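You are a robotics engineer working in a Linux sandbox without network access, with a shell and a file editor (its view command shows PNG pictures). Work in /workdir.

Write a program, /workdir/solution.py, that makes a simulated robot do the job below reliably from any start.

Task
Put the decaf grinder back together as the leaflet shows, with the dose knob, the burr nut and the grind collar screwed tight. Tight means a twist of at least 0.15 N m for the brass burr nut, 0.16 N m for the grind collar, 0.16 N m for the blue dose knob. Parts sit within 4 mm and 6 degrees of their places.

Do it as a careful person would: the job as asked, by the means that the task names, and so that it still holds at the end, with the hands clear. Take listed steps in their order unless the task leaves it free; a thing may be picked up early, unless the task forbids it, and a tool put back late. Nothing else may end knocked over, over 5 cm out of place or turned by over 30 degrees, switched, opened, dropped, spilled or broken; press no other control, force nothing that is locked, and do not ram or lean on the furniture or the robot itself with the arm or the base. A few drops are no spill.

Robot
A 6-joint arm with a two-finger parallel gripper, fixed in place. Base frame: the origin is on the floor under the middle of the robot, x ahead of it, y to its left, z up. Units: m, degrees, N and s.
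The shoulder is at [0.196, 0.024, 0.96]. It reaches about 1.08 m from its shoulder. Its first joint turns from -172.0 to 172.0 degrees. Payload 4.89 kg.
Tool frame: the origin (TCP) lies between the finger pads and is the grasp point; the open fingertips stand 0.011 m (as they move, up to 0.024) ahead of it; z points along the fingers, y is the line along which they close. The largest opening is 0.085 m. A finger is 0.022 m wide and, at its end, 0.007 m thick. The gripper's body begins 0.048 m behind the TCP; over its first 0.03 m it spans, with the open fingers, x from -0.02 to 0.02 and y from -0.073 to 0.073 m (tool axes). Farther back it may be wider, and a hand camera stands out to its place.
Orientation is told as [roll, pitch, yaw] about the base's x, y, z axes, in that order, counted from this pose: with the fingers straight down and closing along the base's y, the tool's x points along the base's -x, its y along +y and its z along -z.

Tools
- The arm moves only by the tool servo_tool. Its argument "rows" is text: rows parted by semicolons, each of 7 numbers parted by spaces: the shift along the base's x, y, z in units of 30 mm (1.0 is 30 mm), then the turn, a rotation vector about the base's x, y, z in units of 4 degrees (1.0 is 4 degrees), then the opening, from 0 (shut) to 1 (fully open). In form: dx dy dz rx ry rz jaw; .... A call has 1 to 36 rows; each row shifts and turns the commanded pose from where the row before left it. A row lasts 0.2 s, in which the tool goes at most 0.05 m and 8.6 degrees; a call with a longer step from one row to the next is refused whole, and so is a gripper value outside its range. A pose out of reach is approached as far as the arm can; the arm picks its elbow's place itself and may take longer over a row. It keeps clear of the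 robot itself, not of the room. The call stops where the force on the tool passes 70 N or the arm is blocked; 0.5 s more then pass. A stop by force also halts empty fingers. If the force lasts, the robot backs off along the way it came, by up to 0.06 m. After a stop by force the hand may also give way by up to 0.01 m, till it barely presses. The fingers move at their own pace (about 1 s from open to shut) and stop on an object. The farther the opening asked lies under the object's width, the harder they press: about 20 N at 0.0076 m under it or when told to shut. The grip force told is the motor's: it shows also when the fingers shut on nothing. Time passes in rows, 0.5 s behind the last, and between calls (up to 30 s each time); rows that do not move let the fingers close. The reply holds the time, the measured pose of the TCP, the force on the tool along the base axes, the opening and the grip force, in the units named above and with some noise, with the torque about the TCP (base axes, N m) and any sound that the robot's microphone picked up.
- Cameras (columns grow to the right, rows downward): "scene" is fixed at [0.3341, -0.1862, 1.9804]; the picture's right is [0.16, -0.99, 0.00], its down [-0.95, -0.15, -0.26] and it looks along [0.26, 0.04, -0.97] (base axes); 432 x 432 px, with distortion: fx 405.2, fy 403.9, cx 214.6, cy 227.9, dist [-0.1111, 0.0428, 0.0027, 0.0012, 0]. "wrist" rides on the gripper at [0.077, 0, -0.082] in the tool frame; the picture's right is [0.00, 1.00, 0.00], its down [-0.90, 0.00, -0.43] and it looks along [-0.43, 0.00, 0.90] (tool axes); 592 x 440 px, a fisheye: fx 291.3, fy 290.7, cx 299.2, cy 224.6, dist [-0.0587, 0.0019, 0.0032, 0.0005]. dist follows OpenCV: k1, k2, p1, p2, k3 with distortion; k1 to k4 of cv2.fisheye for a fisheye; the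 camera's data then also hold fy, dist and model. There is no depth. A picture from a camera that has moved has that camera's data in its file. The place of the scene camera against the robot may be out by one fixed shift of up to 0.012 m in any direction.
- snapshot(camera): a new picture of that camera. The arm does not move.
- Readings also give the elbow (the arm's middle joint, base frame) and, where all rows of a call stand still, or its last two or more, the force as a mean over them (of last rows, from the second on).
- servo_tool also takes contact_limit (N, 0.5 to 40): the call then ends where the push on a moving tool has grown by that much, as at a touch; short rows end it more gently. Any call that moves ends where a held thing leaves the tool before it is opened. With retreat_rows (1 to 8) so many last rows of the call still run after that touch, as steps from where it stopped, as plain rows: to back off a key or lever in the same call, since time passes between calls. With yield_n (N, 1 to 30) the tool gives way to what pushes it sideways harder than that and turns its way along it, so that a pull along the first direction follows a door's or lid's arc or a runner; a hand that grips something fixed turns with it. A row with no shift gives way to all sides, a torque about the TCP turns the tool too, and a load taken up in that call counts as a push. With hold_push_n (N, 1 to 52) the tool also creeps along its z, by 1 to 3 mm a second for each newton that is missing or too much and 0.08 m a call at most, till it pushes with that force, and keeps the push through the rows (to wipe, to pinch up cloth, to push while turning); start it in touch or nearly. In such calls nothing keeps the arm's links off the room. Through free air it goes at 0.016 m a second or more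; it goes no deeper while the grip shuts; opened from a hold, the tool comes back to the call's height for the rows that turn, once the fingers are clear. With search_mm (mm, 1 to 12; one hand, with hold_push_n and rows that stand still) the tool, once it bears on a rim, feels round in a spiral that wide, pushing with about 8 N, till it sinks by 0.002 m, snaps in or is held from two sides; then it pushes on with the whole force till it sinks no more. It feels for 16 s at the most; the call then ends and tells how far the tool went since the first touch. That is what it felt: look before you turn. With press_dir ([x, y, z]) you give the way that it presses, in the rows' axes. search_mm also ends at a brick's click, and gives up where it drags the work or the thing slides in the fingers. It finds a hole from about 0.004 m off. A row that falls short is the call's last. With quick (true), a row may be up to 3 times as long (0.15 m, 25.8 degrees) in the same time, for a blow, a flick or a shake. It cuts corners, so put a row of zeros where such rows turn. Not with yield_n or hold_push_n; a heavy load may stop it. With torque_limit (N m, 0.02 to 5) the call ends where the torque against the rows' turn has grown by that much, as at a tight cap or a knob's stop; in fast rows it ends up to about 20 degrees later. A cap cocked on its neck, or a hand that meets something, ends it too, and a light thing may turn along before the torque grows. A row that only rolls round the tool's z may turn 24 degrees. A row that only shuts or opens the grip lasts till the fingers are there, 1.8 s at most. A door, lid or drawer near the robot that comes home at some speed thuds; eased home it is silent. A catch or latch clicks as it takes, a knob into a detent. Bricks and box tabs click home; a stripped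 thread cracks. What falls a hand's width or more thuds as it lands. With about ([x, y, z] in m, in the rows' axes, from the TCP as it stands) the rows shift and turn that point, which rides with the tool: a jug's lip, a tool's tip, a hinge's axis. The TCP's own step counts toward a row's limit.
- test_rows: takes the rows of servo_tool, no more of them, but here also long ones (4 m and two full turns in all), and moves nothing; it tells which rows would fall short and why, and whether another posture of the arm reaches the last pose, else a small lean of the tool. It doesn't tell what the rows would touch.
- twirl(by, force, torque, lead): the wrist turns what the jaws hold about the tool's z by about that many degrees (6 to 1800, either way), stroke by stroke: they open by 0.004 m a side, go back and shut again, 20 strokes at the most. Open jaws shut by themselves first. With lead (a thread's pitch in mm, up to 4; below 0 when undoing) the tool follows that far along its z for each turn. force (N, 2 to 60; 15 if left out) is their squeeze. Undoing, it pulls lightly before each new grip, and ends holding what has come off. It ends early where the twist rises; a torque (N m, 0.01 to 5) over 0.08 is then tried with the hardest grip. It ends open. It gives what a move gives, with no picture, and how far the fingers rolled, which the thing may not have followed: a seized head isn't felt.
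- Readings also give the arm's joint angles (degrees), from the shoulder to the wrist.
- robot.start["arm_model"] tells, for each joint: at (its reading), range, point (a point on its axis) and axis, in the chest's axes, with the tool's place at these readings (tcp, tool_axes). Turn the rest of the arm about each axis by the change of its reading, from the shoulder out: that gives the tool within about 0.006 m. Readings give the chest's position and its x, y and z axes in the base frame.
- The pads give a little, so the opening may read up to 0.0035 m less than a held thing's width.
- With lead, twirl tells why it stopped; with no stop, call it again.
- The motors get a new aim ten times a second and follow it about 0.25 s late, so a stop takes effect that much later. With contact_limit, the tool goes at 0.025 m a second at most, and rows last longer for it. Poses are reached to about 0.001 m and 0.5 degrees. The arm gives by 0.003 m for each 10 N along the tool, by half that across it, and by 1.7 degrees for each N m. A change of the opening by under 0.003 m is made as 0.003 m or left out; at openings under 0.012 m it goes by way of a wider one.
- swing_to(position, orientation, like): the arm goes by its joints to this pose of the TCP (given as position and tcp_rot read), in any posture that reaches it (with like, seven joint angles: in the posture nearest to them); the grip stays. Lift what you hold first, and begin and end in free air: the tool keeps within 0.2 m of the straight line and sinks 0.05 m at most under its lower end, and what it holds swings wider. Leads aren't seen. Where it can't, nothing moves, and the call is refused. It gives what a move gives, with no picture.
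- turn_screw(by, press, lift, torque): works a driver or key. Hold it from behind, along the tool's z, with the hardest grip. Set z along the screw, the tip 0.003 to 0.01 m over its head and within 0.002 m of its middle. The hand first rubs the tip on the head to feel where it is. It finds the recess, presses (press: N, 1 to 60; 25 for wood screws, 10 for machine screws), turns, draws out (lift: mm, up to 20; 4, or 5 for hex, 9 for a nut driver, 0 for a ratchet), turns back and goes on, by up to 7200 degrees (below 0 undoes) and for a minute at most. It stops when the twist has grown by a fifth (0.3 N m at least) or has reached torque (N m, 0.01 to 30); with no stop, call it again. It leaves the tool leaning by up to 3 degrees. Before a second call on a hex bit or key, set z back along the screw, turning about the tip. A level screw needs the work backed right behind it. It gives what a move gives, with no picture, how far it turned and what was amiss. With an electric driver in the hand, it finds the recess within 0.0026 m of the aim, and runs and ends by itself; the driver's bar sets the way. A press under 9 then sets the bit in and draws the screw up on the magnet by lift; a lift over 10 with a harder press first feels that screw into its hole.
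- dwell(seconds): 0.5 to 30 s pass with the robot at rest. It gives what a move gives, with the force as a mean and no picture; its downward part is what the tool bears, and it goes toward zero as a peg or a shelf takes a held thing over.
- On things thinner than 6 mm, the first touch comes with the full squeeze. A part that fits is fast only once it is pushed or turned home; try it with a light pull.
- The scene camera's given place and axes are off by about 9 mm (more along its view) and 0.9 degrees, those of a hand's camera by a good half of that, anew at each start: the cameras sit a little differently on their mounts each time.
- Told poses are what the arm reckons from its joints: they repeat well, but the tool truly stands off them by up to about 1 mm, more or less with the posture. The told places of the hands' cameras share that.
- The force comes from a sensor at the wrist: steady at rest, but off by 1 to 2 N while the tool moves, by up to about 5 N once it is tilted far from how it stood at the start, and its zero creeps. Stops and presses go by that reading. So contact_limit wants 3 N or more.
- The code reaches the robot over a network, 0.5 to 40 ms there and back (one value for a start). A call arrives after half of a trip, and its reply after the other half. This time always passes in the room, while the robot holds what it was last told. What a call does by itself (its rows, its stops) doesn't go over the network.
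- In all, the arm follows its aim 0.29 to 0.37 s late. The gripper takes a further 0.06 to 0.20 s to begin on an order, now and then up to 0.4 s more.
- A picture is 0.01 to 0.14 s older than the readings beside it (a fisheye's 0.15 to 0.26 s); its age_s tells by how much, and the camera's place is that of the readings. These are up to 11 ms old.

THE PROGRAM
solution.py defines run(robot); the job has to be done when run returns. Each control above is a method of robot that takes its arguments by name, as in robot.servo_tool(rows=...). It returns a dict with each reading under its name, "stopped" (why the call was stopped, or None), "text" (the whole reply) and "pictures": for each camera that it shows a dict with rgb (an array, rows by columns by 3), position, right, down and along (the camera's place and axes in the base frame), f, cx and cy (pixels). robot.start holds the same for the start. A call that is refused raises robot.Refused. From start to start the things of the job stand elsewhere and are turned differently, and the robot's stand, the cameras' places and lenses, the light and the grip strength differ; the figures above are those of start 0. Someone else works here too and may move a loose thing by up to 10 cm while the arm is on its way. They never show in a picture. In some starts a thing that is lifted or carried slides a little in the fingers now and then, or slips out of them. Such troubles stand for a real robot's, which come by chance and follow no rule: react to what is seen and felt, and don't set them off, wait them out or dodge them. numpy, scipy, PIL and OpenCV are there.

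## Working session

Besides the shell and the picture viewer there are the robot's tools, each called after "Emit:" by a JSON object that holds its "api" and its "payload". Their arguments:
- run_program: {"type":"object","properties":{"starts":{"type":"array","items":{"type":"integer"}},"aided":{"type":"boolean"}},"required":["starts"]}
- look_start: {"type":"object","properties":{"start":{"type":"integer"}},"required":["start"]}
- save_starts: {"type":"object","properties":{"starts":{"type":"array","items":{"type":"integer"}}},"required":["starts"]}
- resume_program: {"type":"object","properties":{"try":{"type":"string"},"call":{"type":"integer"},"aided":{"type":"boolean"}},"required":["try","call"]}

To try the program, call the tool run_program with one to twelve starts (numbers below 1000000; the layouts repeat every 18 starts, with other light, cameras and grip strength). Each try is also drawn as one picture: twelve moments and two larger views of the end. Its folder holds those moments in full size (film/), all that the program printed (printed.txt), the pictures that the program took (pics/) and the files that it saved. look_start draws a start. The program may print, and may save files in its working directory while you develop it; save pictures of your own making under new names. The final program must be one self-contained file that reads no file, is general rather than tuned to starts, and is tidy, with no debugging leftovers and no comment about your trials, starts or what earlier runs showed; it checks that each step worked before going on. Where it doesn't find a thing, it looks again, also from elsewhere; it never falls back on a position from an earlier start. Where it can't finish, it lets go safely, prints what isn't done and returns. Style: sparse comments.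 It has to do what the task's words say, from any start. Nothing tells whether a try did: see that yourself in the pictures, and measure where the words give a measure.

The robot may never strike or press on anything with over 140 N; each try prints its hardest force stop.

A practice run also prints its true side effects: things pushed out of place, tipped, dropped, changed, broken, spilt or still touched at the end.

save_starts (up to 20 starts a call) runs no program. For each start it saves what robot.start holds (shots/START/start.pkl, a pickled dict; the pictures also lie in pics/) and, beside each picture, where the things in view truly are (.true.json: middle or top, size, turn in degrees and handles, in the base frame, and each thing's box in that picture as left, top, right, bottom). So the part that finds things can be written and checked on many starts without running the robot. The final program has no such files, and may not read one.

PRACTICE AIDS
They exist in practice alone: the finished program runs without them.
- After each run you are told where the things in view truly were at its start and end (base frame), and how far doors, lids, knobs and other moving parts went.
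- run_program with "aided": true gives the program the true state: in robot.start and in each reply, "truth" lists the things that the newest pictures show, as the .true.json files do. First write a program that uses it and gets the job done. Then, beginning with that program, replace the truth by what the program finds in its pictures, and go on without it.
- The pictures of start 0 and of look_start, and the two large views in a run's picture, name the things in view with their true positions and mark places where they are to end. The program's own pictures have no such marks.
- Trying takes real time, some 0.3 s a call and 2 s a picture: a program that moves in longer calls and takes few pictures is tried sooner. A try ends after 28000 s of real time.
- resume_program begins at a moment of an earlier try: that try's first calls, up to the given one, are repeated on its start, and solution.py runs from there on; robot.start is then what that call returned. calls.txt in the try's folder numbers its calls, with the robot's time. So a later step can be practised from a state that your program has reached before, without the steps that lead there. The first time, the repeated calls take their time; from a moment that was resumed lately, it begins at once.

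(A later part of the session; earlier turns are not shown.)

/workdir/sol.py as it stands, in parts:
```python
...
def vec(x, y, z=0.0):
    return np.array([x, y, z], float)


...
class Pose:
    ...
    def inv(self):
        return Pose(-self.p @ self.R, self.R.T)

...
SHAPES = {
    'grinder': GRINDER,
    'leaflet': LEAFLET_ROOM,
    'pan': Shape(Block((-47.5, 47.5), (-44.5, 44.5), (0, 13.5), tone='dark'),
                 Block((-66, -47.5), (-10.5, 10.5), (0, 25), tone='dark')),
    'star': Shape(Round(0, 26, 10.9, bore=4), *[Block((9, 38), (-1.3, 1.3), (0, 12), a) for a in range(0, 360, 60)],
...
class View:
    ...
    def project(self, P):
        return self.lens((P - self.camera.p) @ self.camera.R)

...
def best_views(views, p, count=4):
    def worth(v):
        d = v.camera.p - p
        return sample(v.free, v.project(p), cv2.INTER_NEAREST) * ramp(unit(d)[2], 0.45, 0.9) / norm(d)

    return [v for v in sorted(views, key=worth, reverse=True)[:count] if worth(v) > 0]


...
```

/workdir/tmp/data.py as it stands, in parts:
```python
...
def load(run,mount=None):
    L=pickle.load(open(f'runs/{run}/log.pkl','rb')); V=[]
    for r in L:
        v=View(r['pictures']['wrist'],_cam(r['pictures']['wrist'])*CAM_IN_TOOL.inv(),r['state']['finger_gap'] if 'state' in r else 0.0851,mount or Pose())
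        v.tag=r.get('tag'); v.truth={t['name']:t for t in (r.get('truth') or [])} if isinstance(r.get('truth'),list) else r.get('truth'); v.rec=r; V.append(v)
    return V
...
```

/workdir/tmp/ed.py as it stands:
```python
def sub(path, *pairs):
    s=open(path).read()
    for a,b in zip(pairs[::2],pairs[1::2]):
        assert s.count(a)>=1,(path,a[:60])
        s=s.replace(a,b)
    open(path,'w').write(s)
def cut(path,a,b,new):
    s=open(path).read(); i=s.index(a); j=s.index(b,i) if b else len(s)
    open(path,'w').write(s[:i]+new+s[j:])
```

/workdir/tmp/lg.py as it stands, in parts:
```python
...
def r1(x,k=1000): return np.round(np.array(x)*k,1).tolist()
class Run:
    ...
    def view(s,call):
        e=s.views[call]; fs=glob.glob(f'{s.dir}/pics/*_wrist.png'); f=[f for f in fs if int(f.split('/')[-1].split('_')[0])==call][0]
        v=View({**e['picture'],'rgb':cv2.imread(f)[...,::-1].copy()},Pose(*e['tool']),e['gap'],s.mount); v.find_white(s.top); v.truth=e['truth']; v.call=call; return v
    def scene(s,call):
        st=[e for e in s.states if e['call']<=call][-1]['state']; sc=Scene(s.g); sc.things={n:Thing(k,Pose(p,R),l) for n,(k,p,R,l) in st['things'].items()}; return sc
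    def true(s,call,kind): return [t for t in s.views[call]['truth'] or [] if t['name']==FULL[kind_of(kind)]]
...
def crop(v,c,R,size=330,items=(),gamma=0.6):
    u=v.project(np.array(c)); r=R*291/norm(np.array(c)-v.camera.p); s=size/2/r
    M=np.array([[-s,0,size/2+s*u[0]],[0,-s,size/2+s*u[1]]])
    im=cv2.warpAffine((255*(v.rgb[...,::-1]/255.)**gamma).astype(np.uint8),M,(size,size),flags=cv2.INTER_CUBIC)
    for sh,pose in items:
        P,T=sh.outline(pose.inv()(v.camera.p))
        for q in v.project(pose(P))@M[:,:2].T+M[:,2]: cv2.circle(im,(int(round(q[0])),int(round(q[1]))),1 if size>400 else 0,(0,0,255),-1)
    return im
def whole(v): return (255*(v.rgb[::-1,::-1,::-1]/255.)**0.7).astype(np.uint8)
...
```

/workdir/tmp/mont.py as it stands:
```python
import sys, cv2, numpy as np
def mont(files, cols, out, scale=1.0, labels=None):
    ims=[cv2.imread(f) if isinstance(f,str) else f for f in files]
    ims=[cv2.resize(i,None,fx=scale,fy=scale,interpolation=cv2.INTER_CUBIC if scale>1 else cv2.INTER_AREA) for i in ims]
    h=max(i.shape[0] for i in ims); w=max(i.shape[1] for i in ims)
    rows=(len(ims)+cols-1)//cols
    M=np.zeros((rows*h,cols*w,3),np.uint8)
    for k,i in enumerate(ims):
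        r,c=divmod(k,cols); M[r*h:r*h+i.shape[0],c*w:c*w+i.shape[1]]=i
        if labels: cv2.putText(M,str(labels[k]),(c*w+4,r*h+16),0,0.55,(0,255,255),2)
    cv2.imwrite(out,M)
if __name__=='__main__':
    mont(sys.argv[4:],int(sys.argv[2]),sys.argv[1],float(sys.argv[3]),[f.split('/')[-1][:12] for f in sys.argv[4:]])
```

```bash
cd /workdir && cat > tmp/k1.py <<'E'
exec(open('tmp/lg.py').read().split("if __name__")[0])
ims=[]
R=Run('009_start9'); v=R.view(29); sc=R.scene(29); t=sc.things['ring']
print(r1(R.g.inv()(t.centre)), [(r1(R.g.inv()(k['centre']))) for k in R.true(29,'ring')], r1(R.g.inv()(v.camera.p)))
ims.append(whole(v)); ims.append(cv2.resize(crop(v,t.centre,0.08,440,[(t.shape,t.pose)]),(592,440)))
print(best_views([v],t.centre), v.project(t.centre))
R=Run('009_start2'); 
for c in (72,75):
    v=R.view(c); sc=R.scene(c); t=sc.things['sweeper']
    print(r1(R.g.inv()(t.centre)), [(r1(R.g.inv()(k['centre']))) for k in R.true(c,'sweeper')], r1(R.g.inv()(v.camera.p)), len(best_views([v],t.centre)))
    ims.append(whole(v))
mont(ims,2,'tmp/a.png',1.0)
E
python3 tmp/k1.py
```

```text
[-14.4, -295.5, 30.9] [[-14.3, -295.6, 31.9]] [-217.0, -268.6, 233.7]
[] [411.29607782 291.37962113]Traceback (most recent call last):
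  File "/workdir/tmp/k1.py", line 9, in <module>
    v=R.view(c); sc=R.scene(c); t=sc.things['sweeper']
  File "<string>", line 13, in view
IndexError: list index out of range
```

View /workdir/tmp/a.png

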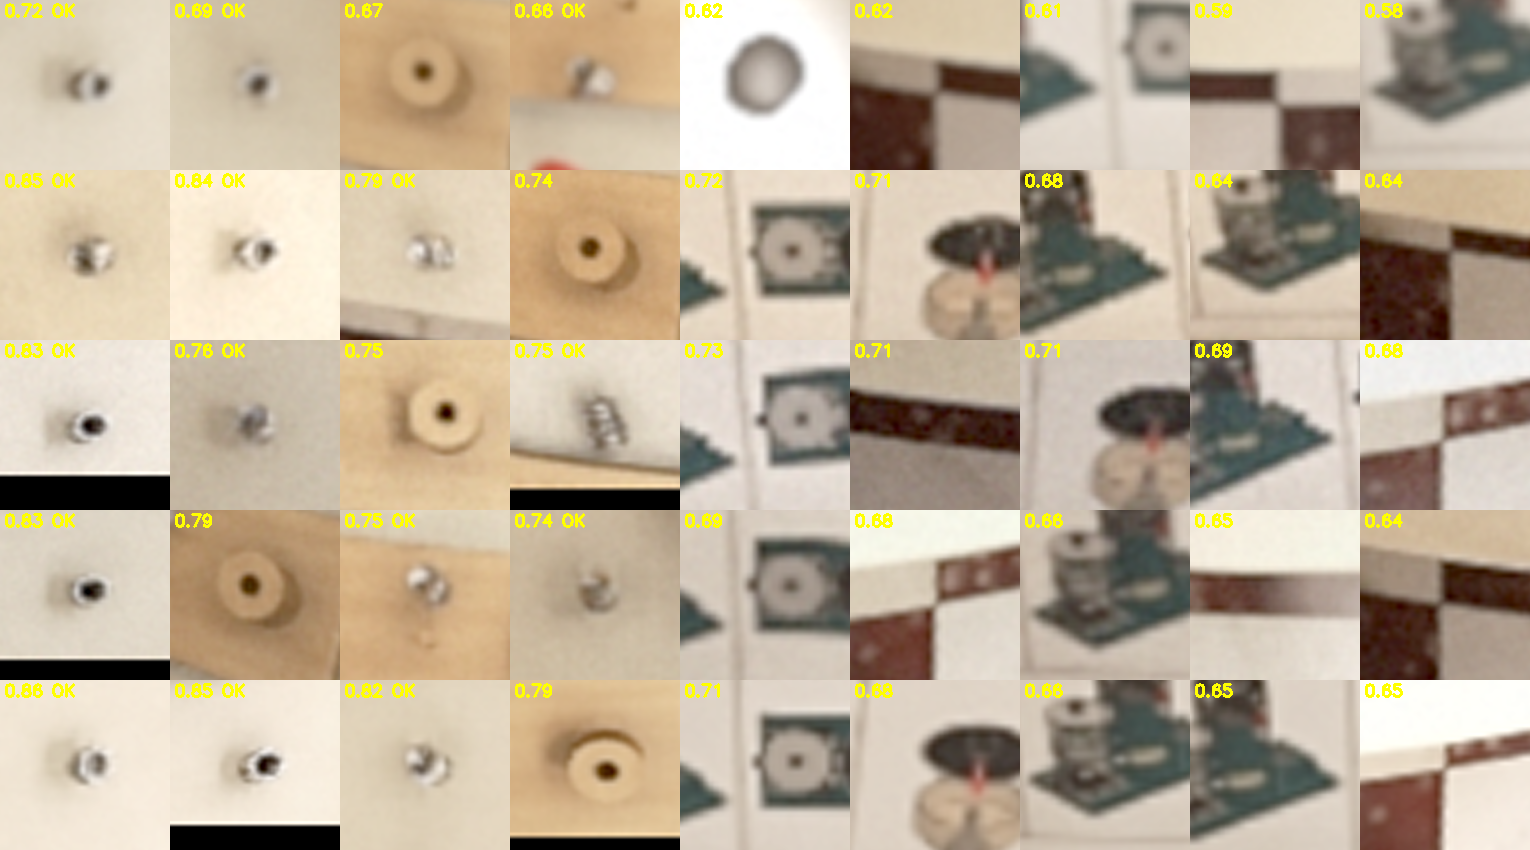

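```bash
cd /workdir && python3 tmp/lg.py 009_start2 66 84 | cut -c1-230; ls runs/009_start2/pics | head -30
```

```text
66 128.1 servo 6 {} [-120, 0, 183] [0, 0, -30] [-0.2, -0.7, -0.3] [0.11, -0.04, -0.01] 30.1  
     ('done', 'star') {'pose': [-120.1, 0.1, 95.2]}
68 129.1 servo 1 {} [-120, 0, 183] [0, 0, -30] [-0.2, -0.8, -0.3] [0.13, -0.04, -0.02] 30.1  
69 133.4 servo 18 {} [-155, -471, 150] [0, 0, -48] [-0.1, -0.5, 0.8] [0.08, -0.02, 0.02] 29.6  
     ('stray', 'doser lid') {'score': 0.87}
     ('sight', 'sweeper') {'score': 0.75, 'pose': [-192.8, -429.9, 0.0], 'old': [-192.1, -430.0, -0.3]}
71 135.9 servo 6 {} [-193, -430, 58] [0, 0, -51] [0.3, -0.9, 0.1] [0.15, 0.02, 0.03] 35.5  
     ('sight', 'sweeper') {'score': 0.0, 'pose': [-192.5, -429.1, -0.0], 'old': [-192.8, -429.9, 0.0]}
73 136.9 servo 1 {} [-193, -430, 58] [0, 0, -51] [0.2, -0.7, 0.2] [0.11, 0.0, 0.03] 35.5  
74 139.2 servo 8 {} [-156, -471, 150] [0, 0, -48] [-0.1, -0.6, -0.2] [0.09, 0.0, 0.0] 35.5  
     ('stray', 'doser lid') {'score': 0.88}
     ('sight', 'sweeper') {'score': 0.0, 'pose': [-192.8, -429.9, 0.0], 'old': [-192.8, -429.9, 0.0]}
76 142.0 servo 10 {} [-223, -510, 220] [0, 0, 0] [-0.1, -0.6, -0.1] [0.11, -0.01, -0.02] 35.5  
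78 144.2 servo 7 {} [-93, -430, 220] [0, 0, 0] [-0.9, -1.0, -0.2] [0.13, -0.15, -0.01] 35.5  
80 146.3 servo 7 {} [-223, -350, 220] [0, 0, 0] [0.8, -0.2, 0.5] [0.06, 0.1, 0.0] 35.5  
82 149.2 servo 9 {} [-144, -391, 150] [0, 0, -43] [-0.1, -0.2, -0.1] [0.01, -0.01, 0.01] 35.5  
     ('stray', 'ring') {'score': 0.63}
     ('sight', 'sweeper') {'score': 0.82, 'pose': [-183.7, -352.9, 0.0], 'old': [-183.9, -353.0, -0.2]}
84 151.7 servo 6 {} [-184, -353, 58] [0, 0, -54] [-0.4, -0.5, 0.7] [0.08, -0.08, 0.01] 35.5  
000_scene.json
000_scene.png
000_wrist.json
000_wrist.png
002_wrist.json
002_wrist.png
005_wrist.json
005_wrist.png
007_wrist.json
007_wrist.png
010_wrist.json
010_wrist.png
012_wrist.json
012_wrist.png
015_wrist.json
015_wrist.png
017_wrist.json
017_wrist.png
019_wrist.json
019_wrist.png
022_wrist.json
022_wrist.png
024_wrist.json
024_wrist.png
026_wrist.json
026_wrist.png
029_wrist.json
029_wrist.png
031_wrist.json
031_wrist.png
```

```bash
cd /workdir && for s in 7 15 9 2; do echo == $s; grep -A14 -E "^== (knob|nut|collar)" runs/009_start$s/printed.txt | grep -vE "^--|held" | awk '/^== (ring|spring|pin)/{skip=1} /^== (knob|nut|collar)/{skip=0} !skip' | cut -c1-150 | sed 's/stopped in row/row/'; done | head -120
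```

```text
== 7
== knob call 87 153.0
  lowered [-119.5, 0.3, 142.3] 5.3 [0.0, 0.2, 1.5] True
   stroke 157 [-119.7, 0.0, 141.7] [-0.1, 1.3, 5.8] [-0.05, 0.08, 0.03] -163 178.4 
   stroke 483 [-119.7, -0.1, 138.9] [-0.3, 0.4, 3.3] [-0.22, -0.06, 0.04] -164 189.2 
   stroke 810 [-119.5, 0.2, 136.0] [0.7, 1.3, 3.2] [-0.27, 0.06, 0.04] -163 200.1 
   stroke 1136 [-119.2, 0.2, 133.3] [0.5, 0.7, 3.2] [-0.18, 0.03, 0.03] -164 210.6 
   stroke 1462 [-119.3, 0.1, 130.1] [0.2, 1.0, 2.9] [-0.16, 0.02, 0.03] -163 221.8 
   stroke 1788 [-118.9, 0.2, 127.5] [0.2, 0.9, 3.1] [-0.26, -0.06, 0.03] -163 233.1 
   stroke 2114 [-118.9, 0.4, 124.4] [-0.1, 0.2, 3.2] [-0.18, -0.08, 0.03] -163 245.4 
   stroke 2441 [-119.5, 0.2, 122.9] [0.2, 0.6, 0.3] [-0.02, 0.13, -0.09] 126 252.8 row 4: the torque grew by the amount asked; the commande
   twirl [-119.6, -0.1, 123.0] 265.5 the twist at the wrist rose to the torque asked for ['fingers rolled: 17.0', 'strokes: 2']
  TRUE [([-118.9, 0.1, 144.2], -39.0, 0, [137.0, 150.0])]
== nut call 204 360.2
  lowered [0.3, 0.1, 204.1] 7.1 [0.1, -0.4, -0.7] True
   stroke 170 [-0.1, 0.1, 202.5] [3.5, 0.2, 3.8] [-0.04, -0.04, 0.04] -163 379.5 
   stroke 497 [-1.1, -0.1, 199.7] [-0.6, 1.8, 4.3] [0.04, 0.0, 0.03] -163 391.5 
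   stroke 823 [-0.9, -0.1, 197.1] [1.4, -0.4, 4.7] [0.02, 0.04, 0.02] -163 402.8 
   stroke 1149 [-0.8, 0.1, 193.6] [1.2, -0.7, 4.3] [-0.06, -0.01, 0.03] -163 414.6 
   stroke 1475 [-0.7, 0.3, 192.8] [1.9, -0.3, 4.8] [0.04, -0.04, 0.03] -163 427.6 
   stroke 1801 [-0.4, 0.2, 192.6] [3.8, 0.5, 3.8] [0.07, -0.12, 0.02] -163 441.0 
   stroke 2126 [-0.7, 0.2, 192.8] [0.8, -0.6, 4.5] [-0.17, -0.07, 0.04] -163 454.6 
   stroke 2453 [-0.0, 1.7, 192.5] [0.4, -0.3, 0.6] [0.01, -0.03, 0.01] 114 462.6 row 4: the torque grew by the amount asked; the commanded 
   twirl [0.3, 0.9, 192.5] 484.4 None ['fingers rolled: 360.0', 'strokes: 3']
   twirl [0.6, 0.6, 192.5] 517.8 None ['fingers rolled: 360.0', 'strokes: 4']
  TRUE [([1.1, 0.5, 203.2], -115.0, 0, [196.0, 209.0])]
== collar call 330 631.7
  lowered [0.4, 0.4, 184.7] 8.7 [-0.1, 0.0, -4.7] True
   stroke 170 [0.5, -0.0, 184.2] [2.5, 2.1, -3.3] [-0.27, -0.02, 0.03] -163 660.2 
   stroke 497 [-0.1, 0.1, 180.8] [-0.3, 0.2, 2.6] [-0.23, -0.03, 0.03] -163 672.2 
   stroke 823 [-0.4, 0.0, 179.0] [0.2, -0.2, 3.2] [0.24, 0.08, -0.01] -163 683.1 
   stroke 1149 [0.1, -0.3, 177.5] [0.9, -0.2, 0.2] [-0.13, -0.2, -0.17] -107 693.4 row 14: the torque grew by the amount asked; the command
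   twirl [-0.2, -0.0, 177.4] 705.6 the twist at the wrist rose to the torque asked for ['fingers rolled: 8.0', 'strokes: 2']
  TRUE [([1.1, 0.5, 208.2], 138.0, 0, [178.0, 236.0])]
== 15
== knob call 84 162.0
  lowered [-120.1, 0.4, 144.3] 7.3 [0.2, 0.0, 0.4] True
   stroke 166 [-119.8, 0.0, 144.0] [0.5, 2.8, 5.2] [-0.02, -0.03, 0.03] -163 186.4 
   stroke 492 [-120.0, 0.6, 140.8] [-0.7, 1.2, 5.4] [-0.02, 0.06, 0.05] -164 196.9 
   stroke 819 [-120.2, 0.3, 138.1] [0.2, -0.1, 2.9] [0.13, 0.03, 0.04] -164 207.5 
   stroke 1145 [-120.1, 0.4, 135.3] [-0.2, 0.4, 2.6] [0.04, 0.04, 0.02] -163 217.8 
   stroke 1471 [-120.0, 0.3, 133.0] [0.2, -0.4, 2.7] [0.07, 0.09, 0.03] -163 228.6 
   stroke 1797 [-120.2, 0.0, 130.2] [0.2, -0.3, 2.4] [0.12, 0.05, 0.02] -163 238.8 
   stroke 2123 [-120.2, 0.4, 127.9] [-0.5, 0.0, 3.2] [0.07, 0.02, 0.05] -163 248.9 
   stroke 2449 [-119.9, 0.4, 126.2] [0.6, -0.6, 0.0] [0.09, 0.09, -0.2] 123 256.1 row 4: the torque grew by the amount asked; the commanded
   twirl [-119.9, -0.1, 126.2] 268.3 the twist at the wrist rose to the torque asked for ['fingers rolled: 8.0', 'strokes: 2']
  TRUE [([-119.7, 0.4, 143.0], -10.0, 0, [137.0, 150.0])]
== nut call 197 365.3
  lowered [0.2, 0.2, 203.0] 6.0 [0.5, -0.1, -0.4] True
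   stroke 162 [0.5, -0.1, 202.6] [-1.5, 0.7, 5.4] [-0.03, -0.06, 0.03] -163 391.9 
   stroke 489 [0.6, 0.0, 199.1] [0.0, -0.3, 3.4] [0.14, 0.02, 0.03] -163 403.4 
   stroke 815 [0.4, -0.1, 196.7] [-0.7, -0.1, 3.3] [-0.03, -0.05, 0.03] -163 414.1 
   stroke 1141 [1.2, 0.1, 194.2] [-0.6, 0.6, 3.0] [0.01, -0.06, 0.02] -164 425.7 
   stroke 1467 [1.0, 0.0, 192.5] [0.0, 0.2, 5.8] [0.04, 0.08, 0.03] -164 437.4 
   stroke 1794 [-0.7, 1.2, 192.5] [0.1, 0.2, 1.2] [0.02, -0.05, -0.01] -38 448.7 row 10: the torque grew by the amount asked; the commanded
   twirl [-0.0, 0.4, 192.2] 477.3 None ['fingers rolled: 360.0', 'strokes: 4']
   twirl [-0.0, 0.4, 192.1] 507.8 None ['fingers rolled: 360.0', 'strokes: 4']
  TRUE [([0.3, 0.4, 202.0], -45.0, 0, [196.0, 209.0])]
== 9
== knob call 125 204.3
  lowered [-120.1, 0.5, 144.8] 7.8 [2.0, 0.2, -0.4] True
   stroke 164 [-120.1, 0.6, 144.1] [3.2, 1.0, 4.5] [-0.24, 0.03, 0.03] -163 228.5 
   stroke 490 [-120.5, 0.7, 140.6] [0.0, 0.8, 2.6] [-0.18, -0.01, 0.04] -164 239.7 
   stroke 816 [-120.4, 0.6, 138.0] [-0.2, 0.4, 5.4] [-0.12, 0.08, 0.02] -164 251.8 
   stroke 1143 [-120.1, 0.7, 134.7] [-0.8, 1.2, 2.7] [-0.42, -0.07, 0.02] -163 262.4 
   stroke 1469 [-120.1, 0.7, 131.8] [-0.1, 0.5, 3.2] [-0.22, -0.06, 0.04] -164 273.9 
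   stroke 1795 [-120.4, 0.9, 128.9] [-0.8, -0.1, 5.2] [-0.14, -0.12, 0.03] -163 285.1 
   stroke 2121 [-120.0, 0.8, 125.9] [-0.4, 0.9, 2.8] [-0.26, 0.03, 0.02] -163 296.1 
   stroke 2448 [-119.5, 1.4, 124.2] [1.7, -1.2, -0.2] [0.03, 0.19, -0.22] 96 303.7 row 5: the torque grew by the amount asked; the commande
   twirl [-119.7, 1.6, 124.5] 315.4 the twist at the wrist rose to the torque asked for ['fingers rolled: 0.0', 'strokes: 2']
  TRUE [([-120.0, 0.5, 143.9], -116.0, 0, [137.0, 150.0])]
== 2
== knob call 102 174.7
  lowered [-119.6, 0.5, 144.4] 7.4 [0.3, -0.1, 1.0] True
   stroke 160 [-120.3, 0.8, 143.8] [-0.2, 0.3, 3.0] [-0.02, -0.05, 0.04] -163 193.8 
   stroke 487 [-120.6, 0.7, 141.5] [0.3, -0.5, 2.8] [-0.01, 0.11, 0.03] -163 204.7 
   stroke 813 [-120.2, 0.6, 139.3] [-0.1, 0.2, 3.1] [-0.02, 0.04, 0.04] -163 215.7 
   stroke 1138 [-120.4, 0.6, 137.0] [-0.4, -0.6, 2.7] [0.1, -0.01, 0.03] -163 226.8 
   stroke 1464 [-120.2, 0.7, 134.6] [-0.7, -0.5, 2.1] [0.16, -0.08, 0.03] -163 237.7 
   stroke 1790 [-120.2, 0.6, 132.1] [-1.1, -0.1, 4.8] [0.0, 0.02, 0.04] -163 249.9 
   stroke 2117 [-120.4, 0.5, 129.7] [-0.5, -0.8, 4.9] [0.11, 0.08, 0.02] -163 261.6 
   stroke 2443 [-119.8, 0.9, 128.2] [-0.1, -0.6, 0.6] [0.1, -0.06, -0.15] 119 269.7 row 4: the torque grew by the amount asked; the command
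   twirl [-119.8, 1.1, 128.2] 282.0 the twist at the wrist rose to the torque asked for ['fingers rolled: 7.0', 'strokes: 2']
  TRUE [([-119.8, 0.7, 144.0], 115.0, 0, [137.0, 150.0])]
== nut call 207 364.5
  lowered [0.2, 0.1, 203.4] 6.4 [0.3, 0.2, 0.8] True
   stroke 173 [0.1, 0.4, 202.9] [2.7, 1.9, 3.6] [0.0, 0.02, 0.02] -163 391.8 
   stroke 500 [-0.2, 0.1, 200.3] [-0.2, 0.7, 5.4] [0.07, 0.12, 0.02] -163 403.6 
   stroke 826 [-0.4, 0.3, 196.0] [-0.4, -0.2, 4.0] [0.05, -0.06, 0.02] -163 415.3 
   stroke 1152 [-0.5, 0.4, 193.2] [0.3, 0.2, 4.3] [0.05, 0.07, 0.02] -164 426.8 
   stroke 1479 [-0.2, 0.4, 193.3] [0.5, 0.2, 4.6] [0.01, 0.11, 0.02] -164 441.5 
   stroke 1806 [0.1, 0.4, 193.5] [-0.4, -0.6, 3.9] [0.02, -0.05, 0.01] -163 453.9 
   stroke 2132 [-0.3, 0.7, 193.3] [1.0, -0.7, 0.6] [0.1, 0.12, -0.03] 162 461.3 row 2: the torque grew by the amount asked; the commanded p
   twirl [0.3, -0.1, 193.3] 488.6 the twist at the wrist rose to the torque asked for ['fingers rolled: 311.0', 'strokes: 4']
  TRUE [([0.2, 0.4, 203.0], -154.0, 0, [196.0, 209.0])]
```

```bash
cd /workdir && python3 tmp/lg.py 009_start7 218 248 | cut -c1-260 | sed "s/'torque_limit'/tl/; s/'hold_push_n'/hp/"; echo; python3 tmp/lg.py 009_start2 238 252 | cut -c1-260| sed "s/'torque_limit'/tl/; s/'hold_push_n'/hp/"
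```

```text
218 381.0 servo 1 {} [0, 0, 230] [0, 0, -171] [0.1, 0.4, 0.3] [-0.06, 0.0, 0.02] 27.5  
219 384.6 servo 15 {} [-1, 0, 228] [0, 0, 156] [-0.2, 0.2, 0.6] [-0.03, -0.03, 0.0] 27.5  
220 385.9 servo 1 {} [0, 1, 228] [0, 0, 156] [1.7, 2.2, 0.4] [0.04, 0.04, 0.0] 20.4  
221 391.5 servo 15 {tl: 0.1, hp: 4} [-1, 0, 227] [0, 0, -170] [-0.6, 1.8, 4.3] [0.04, 0.0, 0.03] 20.4  
222 393.7 servo 1 {} [-1, 0, 227] [0, 0, -170] [0.0, 0.1, 0.1] [-0.01, 0.0, 0.01] 27.5  
223 397.4 servo 15 {} [-1, 0, 225] [0, -1, 156] [0.0, 0.0, 0.0] [-0.02, 0.0, 0.0] 27.5  
224 398.6 servo 1 {} [0, 1, 226] [0, -1, 156] [1.3, 2.0, 0.3] [0.0, 0.04, 0.04] 20.4  
225 402.8 servo 15 {tl: 0.1, hp: 4} [0, 0, 224] [0, 0, -170] [1.4, -0.4, 4.7] [0.02, 0.04, 0.02] 20.4  
226 405.0 servo 1 {} [0, 0, 224] [0, 0, -170] [0.3, 0.0, 0.4] [0.0, 0.04, 0.0] 27.5  
227 408.7 servo 15 {} [-1, 0, 222] [0, -1, 156] [0.4, 0.2, 0.2] [-0.06, 0.05, 0.03] 27.5  
228 409.9 servo 1 {} [0, 1, 222] [0, -1, 156] [1.5, 2.6, 0.1] [0.0, -0.01, 0.03] 20.7  
229 414.6 servo 15 {tl: 0.1, hp: 4} [0, 0, 221] [0, 0, -171] [1.2, -0.7, 4.3] [-0.06, -0.01, 0.03] 20.7  
230 416.1 servo 1 {} [0, 0, 221] [0, 0, -171] [-0.1, 0.4, 0.3] [-0.07, -0.01, 0.01] 28.6  
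231 419.8 servo 15 {} [0, 0, 219] [0, -1, 155] [0.3, 0.3, -0.1] [-0.05, 0.03, 0.0] 28.6  
232 421.0 servo 1 {} [0, 1, 220] [0, -1, 156] [1.1, 2.7, 2.1] [0.05, -0.05, 0.01] 20.7  
233 427.6 servo 15 {tl: 0.1, hp: 4} [0, 0, 220] [0, 0, -171] [1.9, -0.3, 4.8] [0.04, -0.04, 0.03] 20.4  
234 429.0 servo 1 {} [0, 0, 220] [0, 0, -171] [0.2, 0.3, 0.2] [-0.04, 0.04, -0.01] 28.6  
235 432.7 servo 15 {} [-1, 0, 219] [0, 0, 155] [-0.1, 0.3, -0.1] [-0.05, -0.02, 0.01] 28.6  
236 434.0 servo 1 {} [0, 1, 220] [0, 0, 155] [0.9, 2.4, 2.9] [-0.21, 0.03, -0.01] 20.7  
237 441.0 servo 15 {tl: 0.1, hp: 4} [0, 0, 220] [0, 0, -170] [3.8, 0.5, 3.8] [0.07, -0.12, 0.02] 20.4  
238 443.2 servo 1 {} [0, 0, 220] [0, 0, -170] [-0.1, 0.1, -0.1] [-0.03, -0.03, -0.01] 27.5  
239 446.8 servo 15 {} [-1, 0, 218] [0, -1, 155] [0.2, 0.2, 0.0] [-0.03, 0.02, 0.01] 27.5  
240 448.1 servo 1 {} [-1, 1, 220] [0, -1, 155] [-1.5, 2.1, 4.6] [-0.19, 0.2, -0.02] 20.4  
241 454.6 servo 15 {tl: 0.1, hp: 4} [0, 0, 220] [-1, 0, -170] [0.8, -0.6, 4.5] [-0.17, -0.07, 0.04] 20.4  
242 456.3 servo 1 {} [0, 0, 220] [-1, 0, -170] [0.0, 0.2, 0.2] [-0.02, 0.0, 0.01] 27.5  
243 459.9 servo 15 {} [-1, 0, 218] [-1, -1, 155] [-0.1, -0.3, 0.2] [0.02, -0.02, 0.0] 27.5  
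244 461.2 servo 1 {} [0, 1, 220] [-1, -1, 155] [0.3, 1.6, 3.3] [-0.05, -0.03, 0.03] 20.4  
245 462.6 servo 15 {tl: 0.1, hp: 4} [0, 1, 220] [0, -1, 106] [0.4, -0.3, 0.6] [0.01, -0.03, 0.01] 20.7 stopped in row 4: the torque grew by the amount asked; the c 
246 484.4 twirl 1 {'by': 360, 'force': 20, 'torque': 0.24, 'lead': 1.25} [0, 1, 220] [0, 1, -73] [0.2, -0.1, 0.4] [0.01, 0.03, 0.01] 31.6  ['fingers rolled: 360.0', 'strokes: 3']
247 517.8 twirl 1 {'by': 360, 'force': 20, 'torque': 0.24, 'lead': 1.25} [0, 0, 220] [1, 1, -72] [0.0, -0.1, 0.1] [0.01, -0.01, 0.0] 31.6  ['fingers rolled: 360.0', 'strokes: 4']
248 519.3 servo 1 {} [0, 0, 220] [1, 1, -72] [-0.1, 0.0, 0.1] [-0.02, -0.03, 0.0] 27.5  

238 429.0 servo 1 {} [0, 0, 220] [0, 1, -174] [0.5, 0.0, 0.0] [-0.01, 0.06, 0.0] 28.0  
239 432.7 servo 15 {} [0, 0, 219] [0, 0, 153] [0.1, -0.1, -0.3] [0.0, 0.01, -0.01] 28.0  
240 434.0 servo 1 {} [0, 0, 220] [0, 0, 153] [-0.2, -0.3, 3.3] [0.01, 0.07, 0.03] 20.3  
241 441.5 servo 15 {tl: 0.1, hp: 4} [0, 0, 220] [0, 1, -174] [0.5, 0.2, 4.6] [0.01, 0.11, 0.02] 20.3  
242 443.7 servo 1 {} [0, 0, 220] [0, 1, -174] [0.5, -0.1, -0.7] [0.02, 0.06, -0.01] 28.0  
243 447.4 servo 15 {} [0, 0, 218] [-1, 1, 153] [0.2, -0.2, 0.4] [0.03, 0.02, 0.0] 28.0  
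244 448.7 servo 1 {} [0, 0, 220] [-1, 1, 153] [-0.2, -0.8, 2.8] [0.18, 0.0, 0.03] 20.3  
245 453.9 servo 15 {tl: 0.1, hp: 4} [0, 0, 220] [0, 1, -174] [-0.4, -0.6, 3.9] [0.02, -0.05, 0.01] 20.3  
246 455.5 servo 1 {} [0, 0, 220] [0, 1, -174] [0.3, -0.9, -0.4] [0.12, 0.04, -0.01] 28.5  
247 459.2 servo 15 {} [0, 0, 219] [0, 1, 153] [1.1, -0.6, 0.2] [0.09, 0.16, -0.02] 28.5  
248 460.5 servo 1 {} [0, 0, 220] [-1, 1, 153] [0.5, -0.8, 2.6] [0.14, 0.08, 0.02] 20.3  
249 461.3 servo 15 {tl: 0.1, hp: 4} [0, 0, 220] [-1, 1, 152] [1.0, -0.7, 0.6] [0.1, 0.12, -0.03] 20.3 stopped in row 2: the torque grew by the amount asked; the c 
250 488.6 twirl 1 {'by': 360, 'force': 20, 'torque': 0.24, 'lead': 1.25} [-1, 0, 220] [0, -1, -22] [0.9, -0.6, 0.4] [0.1, 0.11, -0.01] 31.7 the twist at the wrist rose to the torque asked for ['fingers rolled: 311.0', 'strokes: 4', 'stopped: the twist at the w
251 490.2 servo 1 {} [-1, 0, 220] [0, -1, -22] [0.8, -0.7, 0.4] [0.11, 0.1, -0.01] 28.5  
252 492.1 servo 6 {} [-2, 0, 271] [0, -1, -22] [0.4, -0.1, -0.9] [0.01, 0.06, -0.02] 28.5  
```

```bash
cd /workdir && ls runs/009_start7 && grep -h -E "searched" runs/009_start*/printed.txt | cut -c1-250 | head -12; python3 - <<'E'
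exec(open('tmp/lg.py').read().split("if __name__")[0])
R=Run('009_start7')
seen=set()
for c,e in R.views.items():
    for t in e['truth'] or []:
        if t['name'] not in seen:
            seen.add(t['name']); print({k:v for k,v in t.items() if k not in('box','boxes')})
for n in ('009_start7','009_start15','009_start9','009_start2'):
    for e in Run(n).L:
        if e['what']=='call' and 'search_mm' in e['args']: print(n,e['call'],e['extra'],e['reading']['stopped'], [k for k in e['reading']][-4:])
E
```

```text
calls.txt
film
film.png
log.pkl
pics
printed.txt
solution.py
  searched [-119.7, 0.4, 96.5] 1.5 [-0.4, -1.2, -0.1] 132.7 stopped in row 2: it sank and bears again, or is held from two sides; the commanded pose is now the measured one
  searched [-119.3, -1.6, 99.1] 4.1 [-7.8, 14.4, 8.4] 314.3 None
  searched [-120.3, 1.0, 102.1] 7.1 [0.4, -0.9, 0.9] 302.8 stopped in row 2: it sank and bears again, or is held from two sides; the commanded pose is now the measured one
  searched [-20.6, -37.3, 186.9] -0.6 [-0.7, -1.0, 1.0] 602.2 stopped in row 2: it sank and bears again, or is held from two sides; the commanded pose is now the measured one
  searched [-119.7, 0.9, 120.9] -0.1 [0.5, -0.9, 0.3] 200.3 stopped in row 2: it sank and bears again, or is held from two sides; the commanded pose is now the measured one
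{'name': 'grounds pan', 'centre': [0.504, -0.186, 0.753], 'size': [0.09, 0.114, 0.026], 'yaw': -14.0, 'tilt': 0, 'foot_top_z': [0.74, 0.766]}
{'name': 'dosing star', 'centre': [0.648, -0.126, 0.753], 'size': [0.076, 0.068, 0.026], 'yaw': -101.0, 'tilt': 0, 'foot_top_z': [0.74, 0.766]}
{'name': 'green sweeper', 'centre': [0.489, -0.057, 0.748], 'size': [0.072, 0.022, 0.016], 'yaw': 61.0, 'tilt': 0, 'foot_top_z': [0.74, 0.756]}
{'name': 'clear doser ring', 'centre': [0.642, -0.252, 0.771], 'size': [0.094, 0.094, 0.062], 'yaw': -112.0, 'tilt': 0, 'foot_top_z': [0.74, 0.802]}
{'name': 'silver doser lid', 'centre': [0.569, -0.393, 0.755], 'size': [0.098, 0.098, 0.03], 'yaw': -100.0, 'tilt': 0, 'foot_top_z': [0.74, 0.769]}
{'name': 'lower burr', 'centre': [0.681, 0.217, 0.753], 'size': [0.064, 0.064, 0.026], 'yaw': -89.0, 'tilt': 0, 'foot_top_z': [0.74, 0.766]}
{'name': 'small spring', 'centre': [0.467, 0.094, 0.748], 'size': [0.012, 0.012, 0.016], 'yaw': 40.0, 'tilt': 0, 'foot_top_z': [0.74, 0.756]}
{'name': 'upper burr carrier', 'centre': [0.797, 0.268, 0.767], 'size': [0.092, 0.084, 0.054], 'yaw': -167.0, 'tilt': 0, 'foot_top_z': [0.74, 0.794]}
{'name': 'red stop pin', 'centre': [0.615, 0.342, 0.763], 'size': [0.014, 0.014, 0.046], 'yaw': -159.0, 'tilt': 0, 'foot_top_z': [0.74, 0.786]}
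{'name': 'bean hopper', 'centre': [0.835, -0.117, 0.795], 'size': [0.11, 0.11, 0.1], 'yaw': -72.0, 'tilt': 0, 'foot_top_z': [0.745, 0.845]}
{'name': 'finger guard', 'centre': [0.858, -0.386, 0.77], 'size': [0.04, 0.04, 0.061], 'yaw': -125.0, 'tilt': 0, 'foot_top_z': [0.74, 0.801]}
{'name': 'black hopper lid', 'centre': [0.78, -0.265, 0.755], 'size': [0.114, 0.114, 0.03], 'yaw': -90.0, 'tilt': 0, 'foot_top_z': [0.74, 0.769]}
{'name': 'blue dose knob', 'centre': [0.479, 0.327, 0.747], 'size': [0.025, 0.025, 0.013], 'yaw': 2.0, 'tilt': 0, 'foot_top_z': [0.74, 0.753]}
{'name': 'brass burr nut', 'centre': [0.474, 0.219, 0.747], 'size': [0.021, 0.021, 0.013], 'yaw': -73.0, 'tilt': 0, 'foot_top_z': [0.74, 0.753]}
{'name': 'grind collar', 'centre': [0.722, 0.42, 0.769], 'size': [0.118, 0.118, 0.058], 'yaw': 163.0, 'tilt': 0, 'foot_top_z': [0.74, 0.798]}
{'name': 'wooden hopper stand', 'centre': [0.835, -0.117, 0.747], 'size': [0.09, 0.09, 0.014], 'yaw': -72.0, 'tilt': 0, 'foot_top_z': [0.74, 0.754]}
{'name': 'decaf grinder body', 'centre': [0.707, 0.049, 0.845], 'size': [0.153, 0.317, 0.211], 'yaw': -90.0, 'tilt': 0, 'foot_top_z': [0.74, 0.951]}
{'name': 'peg board', 'centre': [0.555, 0.24, 0.751], 'size': [0.17, 0.06, 0.022], 'yaw': -90.0, 'tilt': 0, 'foot_top_z': [0.74, 0.762]}
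{'name': 'grinder leaflet', 'centre': [0.97, 0.389, 0.873], 'size': [0.42, 0.193, 0.265], 'yaw': -90.0, 'tilt': 0, 'foot_top_z': [0.74, 1.005]}
009_start7 157 ['the tool went since the first touch: [-0.0008, 0.0026, 0.0]'] stopped in row 2: it sank and bears again, or is held from two sides; the commanded pose is now the measured one ['the tool went since the first touch', 'chest position', 'chest axes', 'stopped in row 2']
009_start7 307 ['the tool went since the first touch: [0.0011, 0.0009, -0.0005]'] stopped in row 2: it sank and bears again, or is held from two sides; the commanded pose is now the measured one ['the tool went since the first touch', 'chest position', 'chest axes', 'stopped in row 2']
009_start15 59 ['the tool went since the first touch: [0.0004, 0.0011, -0.0027]'] stopped in row 2: it sank and bears again, or is held from two sides; the commanded pose is now the measured one ['the tool went since the first touch', 'chest position', 'chest axes', 'stopped in row 2']
009_start15 154 ['the tool went since the first touch: [0.0009, -0.0022, -0.0007]'] None ["joints allow a turn about the tool's z of", 'the tool went since the first touch', 'chest position', 'chest axes']
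009_start9 120 ['the tool went since the first touch: [0.0001, 0.0011, 0.0]'] stopped in row 2: it sank and bears again, or is held from two sides; the commanded pose is now the measured one ['the tool went since the first touch', 'chest position', 'chest axes', 'stopped in row 2']
```

```bash
cd /workdir && cat > tmp/k2.py <<'E'
exec(open('tmp/lg.py').read().split("if __name__")[0])
ims=[]
for name in ('009_start7','009_start15'):
    R=Run(name)
    ns=[e for e in R.notes if e['words'][1]=='pan']
    for e in ns:
        c=e['call']; v=R.view(c); T=R.true(c,'pan')
        print(name,c,e['words'],{k:r1(R.g.inv()(x[0])) for k,x in e['values'].items() if isinstance(x,tuple)},[(r1(R.g.inv()(t['centre'])),t['yaw'],t['tilt'],t['foot_top_z']) for t in T])
        if e['words'][0] in('sight','gripped','done') and len(ims)<(4 if name[-1]=='7' else 8):
            p=Pose(*e['values']['pose']); S=SHAPES['pan']
            print('     model centre',r1(R.g.inv()(p(S.middle))),round(p.yaw,1))
            ims.append(crop(v,p(vec(-0.01,0,0.01)),0.085,480,[(S,p)],gamma=0.4))
mont(ims,4,'tmp/a.png',1.0)
E
python3 tmp/k2.py
```

```text
009_start7 29 ('sight', 'pan') {'pose': [-213.3, -226.5, -0.1], 'old': [-213.4, -225.9, -0.8]} [([-214.2, -236.1, 14.2], -14.0, 0, [0.74, 0.766])]
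     model centre [-215.4, -235.5, 12.4] 76.5
009_start7 31 ('sight', 'pan') {'pose': [-212.1, -223.6, -0.1], 'old': [-213.3, -226.5, -0.1]} [([-214.2, -236.1, 14.2], -14.0, 0, [0.74, 0.766])]
     model centre [-214.3, -232.6, 12.4] 76.2
009_start7 35 ('gripped', 'pan') {'pose': [-211.2, -223.2, 0.1], 'old': [-212.0, -223.6, -0.1], 'tool': [-226.8, -284.3, 36.5]} [([-214.2, -236.1, 14.2], -14.0, 0, [0.74, 0.766])]
     model centre [-213.5, -232.1, 12.6] 75.3Traceback (most recent call last):
  File "/workdir/tmp/k2.py", line 7, in <module>
    c=e['call']; v=R.view(c); T=R.true(c,'pan')
                   ~~~~~~^^^
  File "<string>", line 13, in view
IndexError: list index out of range
```

View /workdir/tmp/a.png

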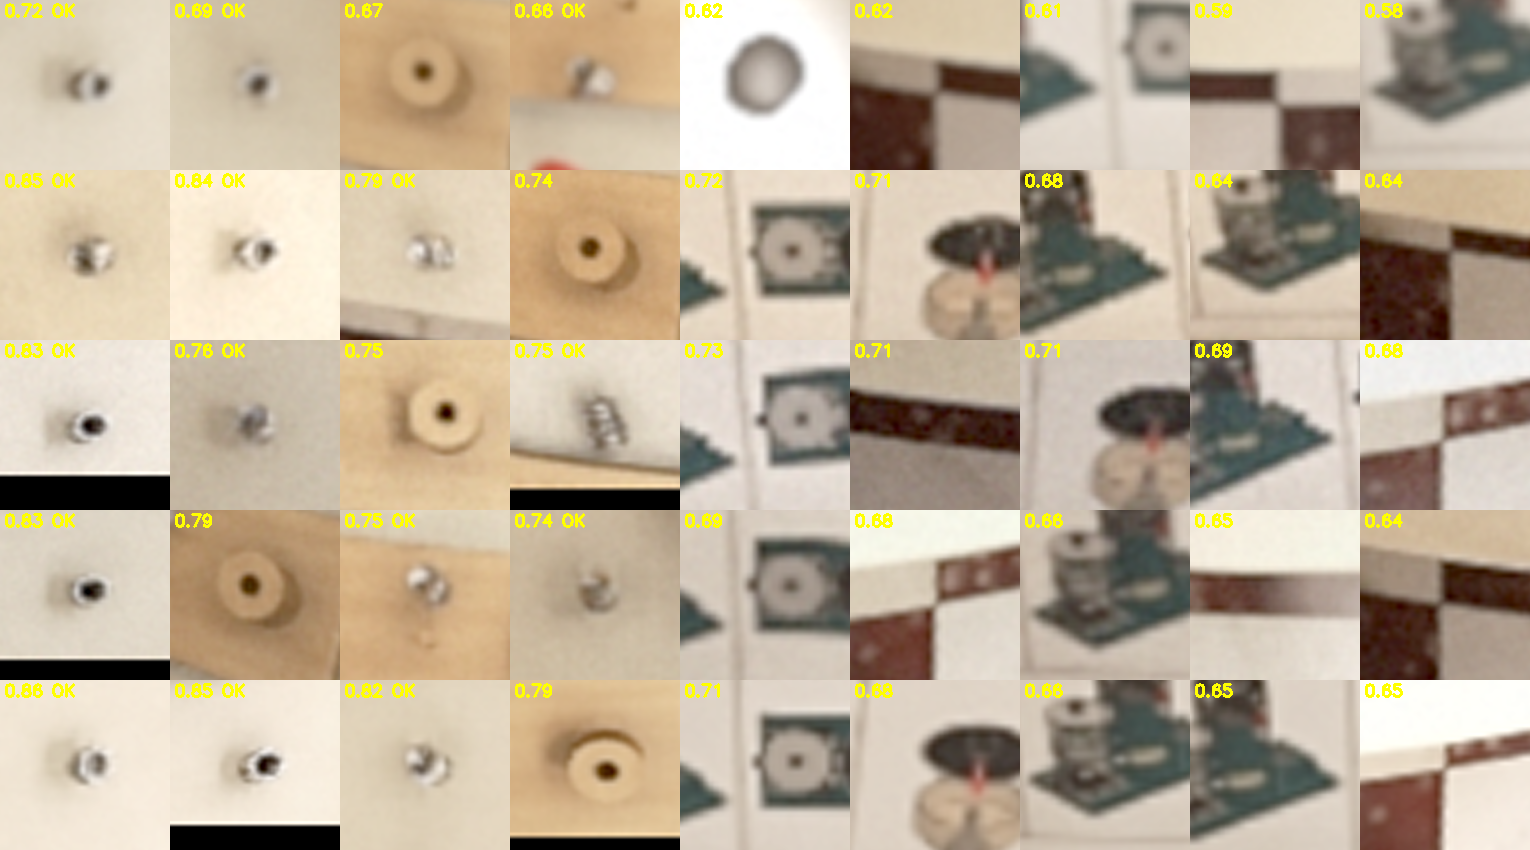

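```bash
cd /workdir && rm tmp/a.png; python3 - <<'E'
exec(open('tmp/lg.py').read().split("if __name__")[0])
for n in ('009_start7','009_start2'):
    R=Run(n); print(sorted(R.views)); print(sorted(int(f.split('/')[-1].split('_')[0]) for f in glob.glob(R.dir+'/pics/*_wrist.png')))
E
sed -n 1,12p runs/009_start7/calls.txt | cut -c1-150; cat runs/009_start7/pics/029_wrist.json | head -c 900
```

```text
[2, 4, 6, 8, 10, 12, 14, 16, 18, 20, 22, 24, 26, 29, 31, 35, 40, 45, 48, 51, 53, 57, 60, 63, 66, 69, 71, 77, 80, 83, 86, 89, 91, 95, 98, 105, 138, 141, 143, 147, 150, 158, 161, 164, 166, 173, 176, 183, 186, 189, 191, 194, 197, 200, 203, 206, 208, 211, 214, 216, 250, 253, 255, 258, 261, 268, 271, 274, 276, 280, 283, 285, 288, 291, 293, 297, 300, 308, 311, 314, 316, 320, 323, 326, 329, 332, 334, 338, 341, 348, 365, 368, 370, 374, 377, 380, 383, 386, 388, 392, 395, 401, 404, 407, 409, 412]
[0, 2, 5, 7, 10, 12, 15, 17, 19, 22, 24, 27, 29, 31, 35, 38, 42, 49, 55, 58, 62, 65, 69, 73, 76, 80, 83, 85, 92, 96, 99, 102, 106, 108, 112, 116, 123, 164, 167, 169, 174, 177, 186, 189, 192, 195, 202, 205, 213, 216, 219, 221, 224, 228, 231, 234, 237, 239, 243, 246, 248, 287, 290, 292, 295, 298, 306, 309, 312, 314, 318, 321, 323, 326, 330, 332, 336, 339, 347, 350, 354, 356, 360, 363, 366, 369, 372, 374, 379, 382, 389, 407, 411, 413, 417, 420, 423, 426, 429, 431, 435, 439, 445, 448, 451, 453, 456]
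[2, 4, 6, 8, 10, 12, 14, 16, 18, 20, 22, 24, 26, 29, 31, 36, 41, 46, 49, 52, 54, 58, 61, 64, 67, 70, 72, 75, 77, 79, 81, 83, 85, 88, 91, 98, 101, 104, 106, 109, 112, 114, 147, 150, 152, 160, 163, 167, 170, 173, 175, 179, 182, 184, 187, 190, 192, 195, 198, 203, 206, 209, 211, 214, 217, 224, 253]
[0, 2, 5, 7, 10, 12, 15, 17, 19, 22, 24, 26, 29, 31, 35, 38, 44, 50, 56, 59, 63, 66, 70, 74, 78, 81, 85, 87, 90, 93, 95, 97, 99, 102, 105, 109, 116, 120, 123, 125, 129, 132, 134, 174, 177, 179, 188, 191, 196, 199, 202, 204, 208, 212, 214, 217, 220, 222, 225, 229, 234, 237, 240, 242, 246, 249, 256, 289]
1 2.5 s servo_tool
2 2.5 s snapshot
3 7.8 s servo_tool
4 7.8 s snapshot
5 11.5 s servo_tool
6 11.5 s snapshot
7 15.2 s servo_tool
8 15.2 s snapshot
9 19.4 s servo_tool
10 19.4 s snapshot
11 26.4 s servo_tool
12 26.4 s snapshot
{"position": [0.4715, -0.3281, 1.0999], "right": [0.0054, 1.0, 0.0008], "down": [0.9024, -0.0052, 0.4309], "along": [0.4309, -0.0017, -0.9024], "f": 291.3, "cx": 299.2, "cy": 224.6, "fy": 290.7, "dist": [-0.0587, 0.0019, 0.0032, 0.0005], "model": "fisheye", "age_s": 0.216}
```

```bash
cd /workdir && python3 - <<'E'
exec(open('tmp/ed.py').read())
sub('tmp/lg.py',"fs=glob.glob(f'{s.dir}/pics/*_wrist.png'); f=[f for f in fs if int(f.split('/')[-1].split('_')[0])==call][0]",
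"fs=sorted(glob.glob(f'{s.dir}/pics/*_wrist.png'),key=lambda f:int(f.split('/')[-1].split('_')[0])); f=[f for f in fs if json.load(open(f[:-3]+'json'))['position']==list(e['picture']['position']) and json.load(open(f[:-3]+'json'))['age_s']==e['picture']['age_s']][0]")
E
python3 tmp/k2.py
```

```text
009_start7 29 ('sight', 'pan') {'pose': [-213.3, -226.5, -0.1], 'old': [-213.4, -225.9, -0.8]} [([-214.2, -236.1, 14.2], -14.0, 0, [0.74, 0.766])]
     model centre [-215.4, -235.5, 12.4] 76.5
009_start7 31 ('sight', 'pan') {'pose': [-212.1, -223.6, -0.1], 'old': [-213.3, -226.5, -0.1]} [([-214.2, -236.1, 14.2], -14.0, 0, [0.74, 0.766])]
     model centre [-214.3, -232.6, 12.4] 76.2
009_start7 35 ('gripped', 'pan') {'pose': [-211.2, -223.2, 0.1], 'old': [-212.0, -223.6, -0.1], 'tool': [-226.8, -284.3, 36.5]} [([-214.2, -236.1, 14.2], -14.0, 0, [0.74, 0.766])]
     model centre [-213.5, -232.1, 12.6] 75.3
009_start7 40 ('hover', 'pan') {'load': [-770.0, -52.3, -687.1], 'goal': [-120.0, 0.0, 18.0]} [([-131.9, 0.1, 43.2], -89.0, 4, [0.765, 0.8])]
009_start7 48 ('done', 'pan') {'pose': [-119.2, -0.3, 23.7]} [([-131.9, 0.1, 32.2], -90.0, 0, [0.758, 0.784])]
     model centre [-128.6, -0.3, 36.1] -0.2
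009_start15 29 ('sight', 'pan') {'pose': [-217.7, -205.1, -0.1], 'old': [-217.6, -205.2, -0.4]} [([-208.6, -208.6, 13.0], 71.0, 0, [0.74, 0.766])]
     model centre [-208.9, -208.1, 12.4] 161.0
009_start15 31 ('sight', 'pan') {'pose': [-219.3, -205.9, -0.1], 'old': [-217.7, -205.1, -0.1]} [([-208.6, -208.6, 13.0], 71.0, 0, [0.74, 0.766])]
     model centre [-210.5, -208.7, 12.4] 162.2
009_start15 36 ('gripped', 'pan') {'pose': [-220.5, -206.3, -0.1], 'old': [-219.4, -206.4, -0.1], 'tool': [-160.7, -225.2, 35.3]} [([-209.6, -209.6, 13.0], 73.0, 0, [0.74, 0.766])]
     model centre [-211.7, -209.0, 12.4] 163.3
009_start15 41 ('hover', 'pan') {'load': [-670.8, 0.7, -689.3], 'goal': [-120.0, 0.0, 18.0]} [([-130.7, 0.4, 46.0], -91.0, 0, [0.773, 0.799])]
009_start15 46 ('done', 'pan') {'pose': [-120.3, 0.0, 21.3]} [([-131.7, 0.4, 31.0], -91.0, 0, [0.758, 0.784])]
     model centre [-129.6, -0.0, 33.8] 0.2
```

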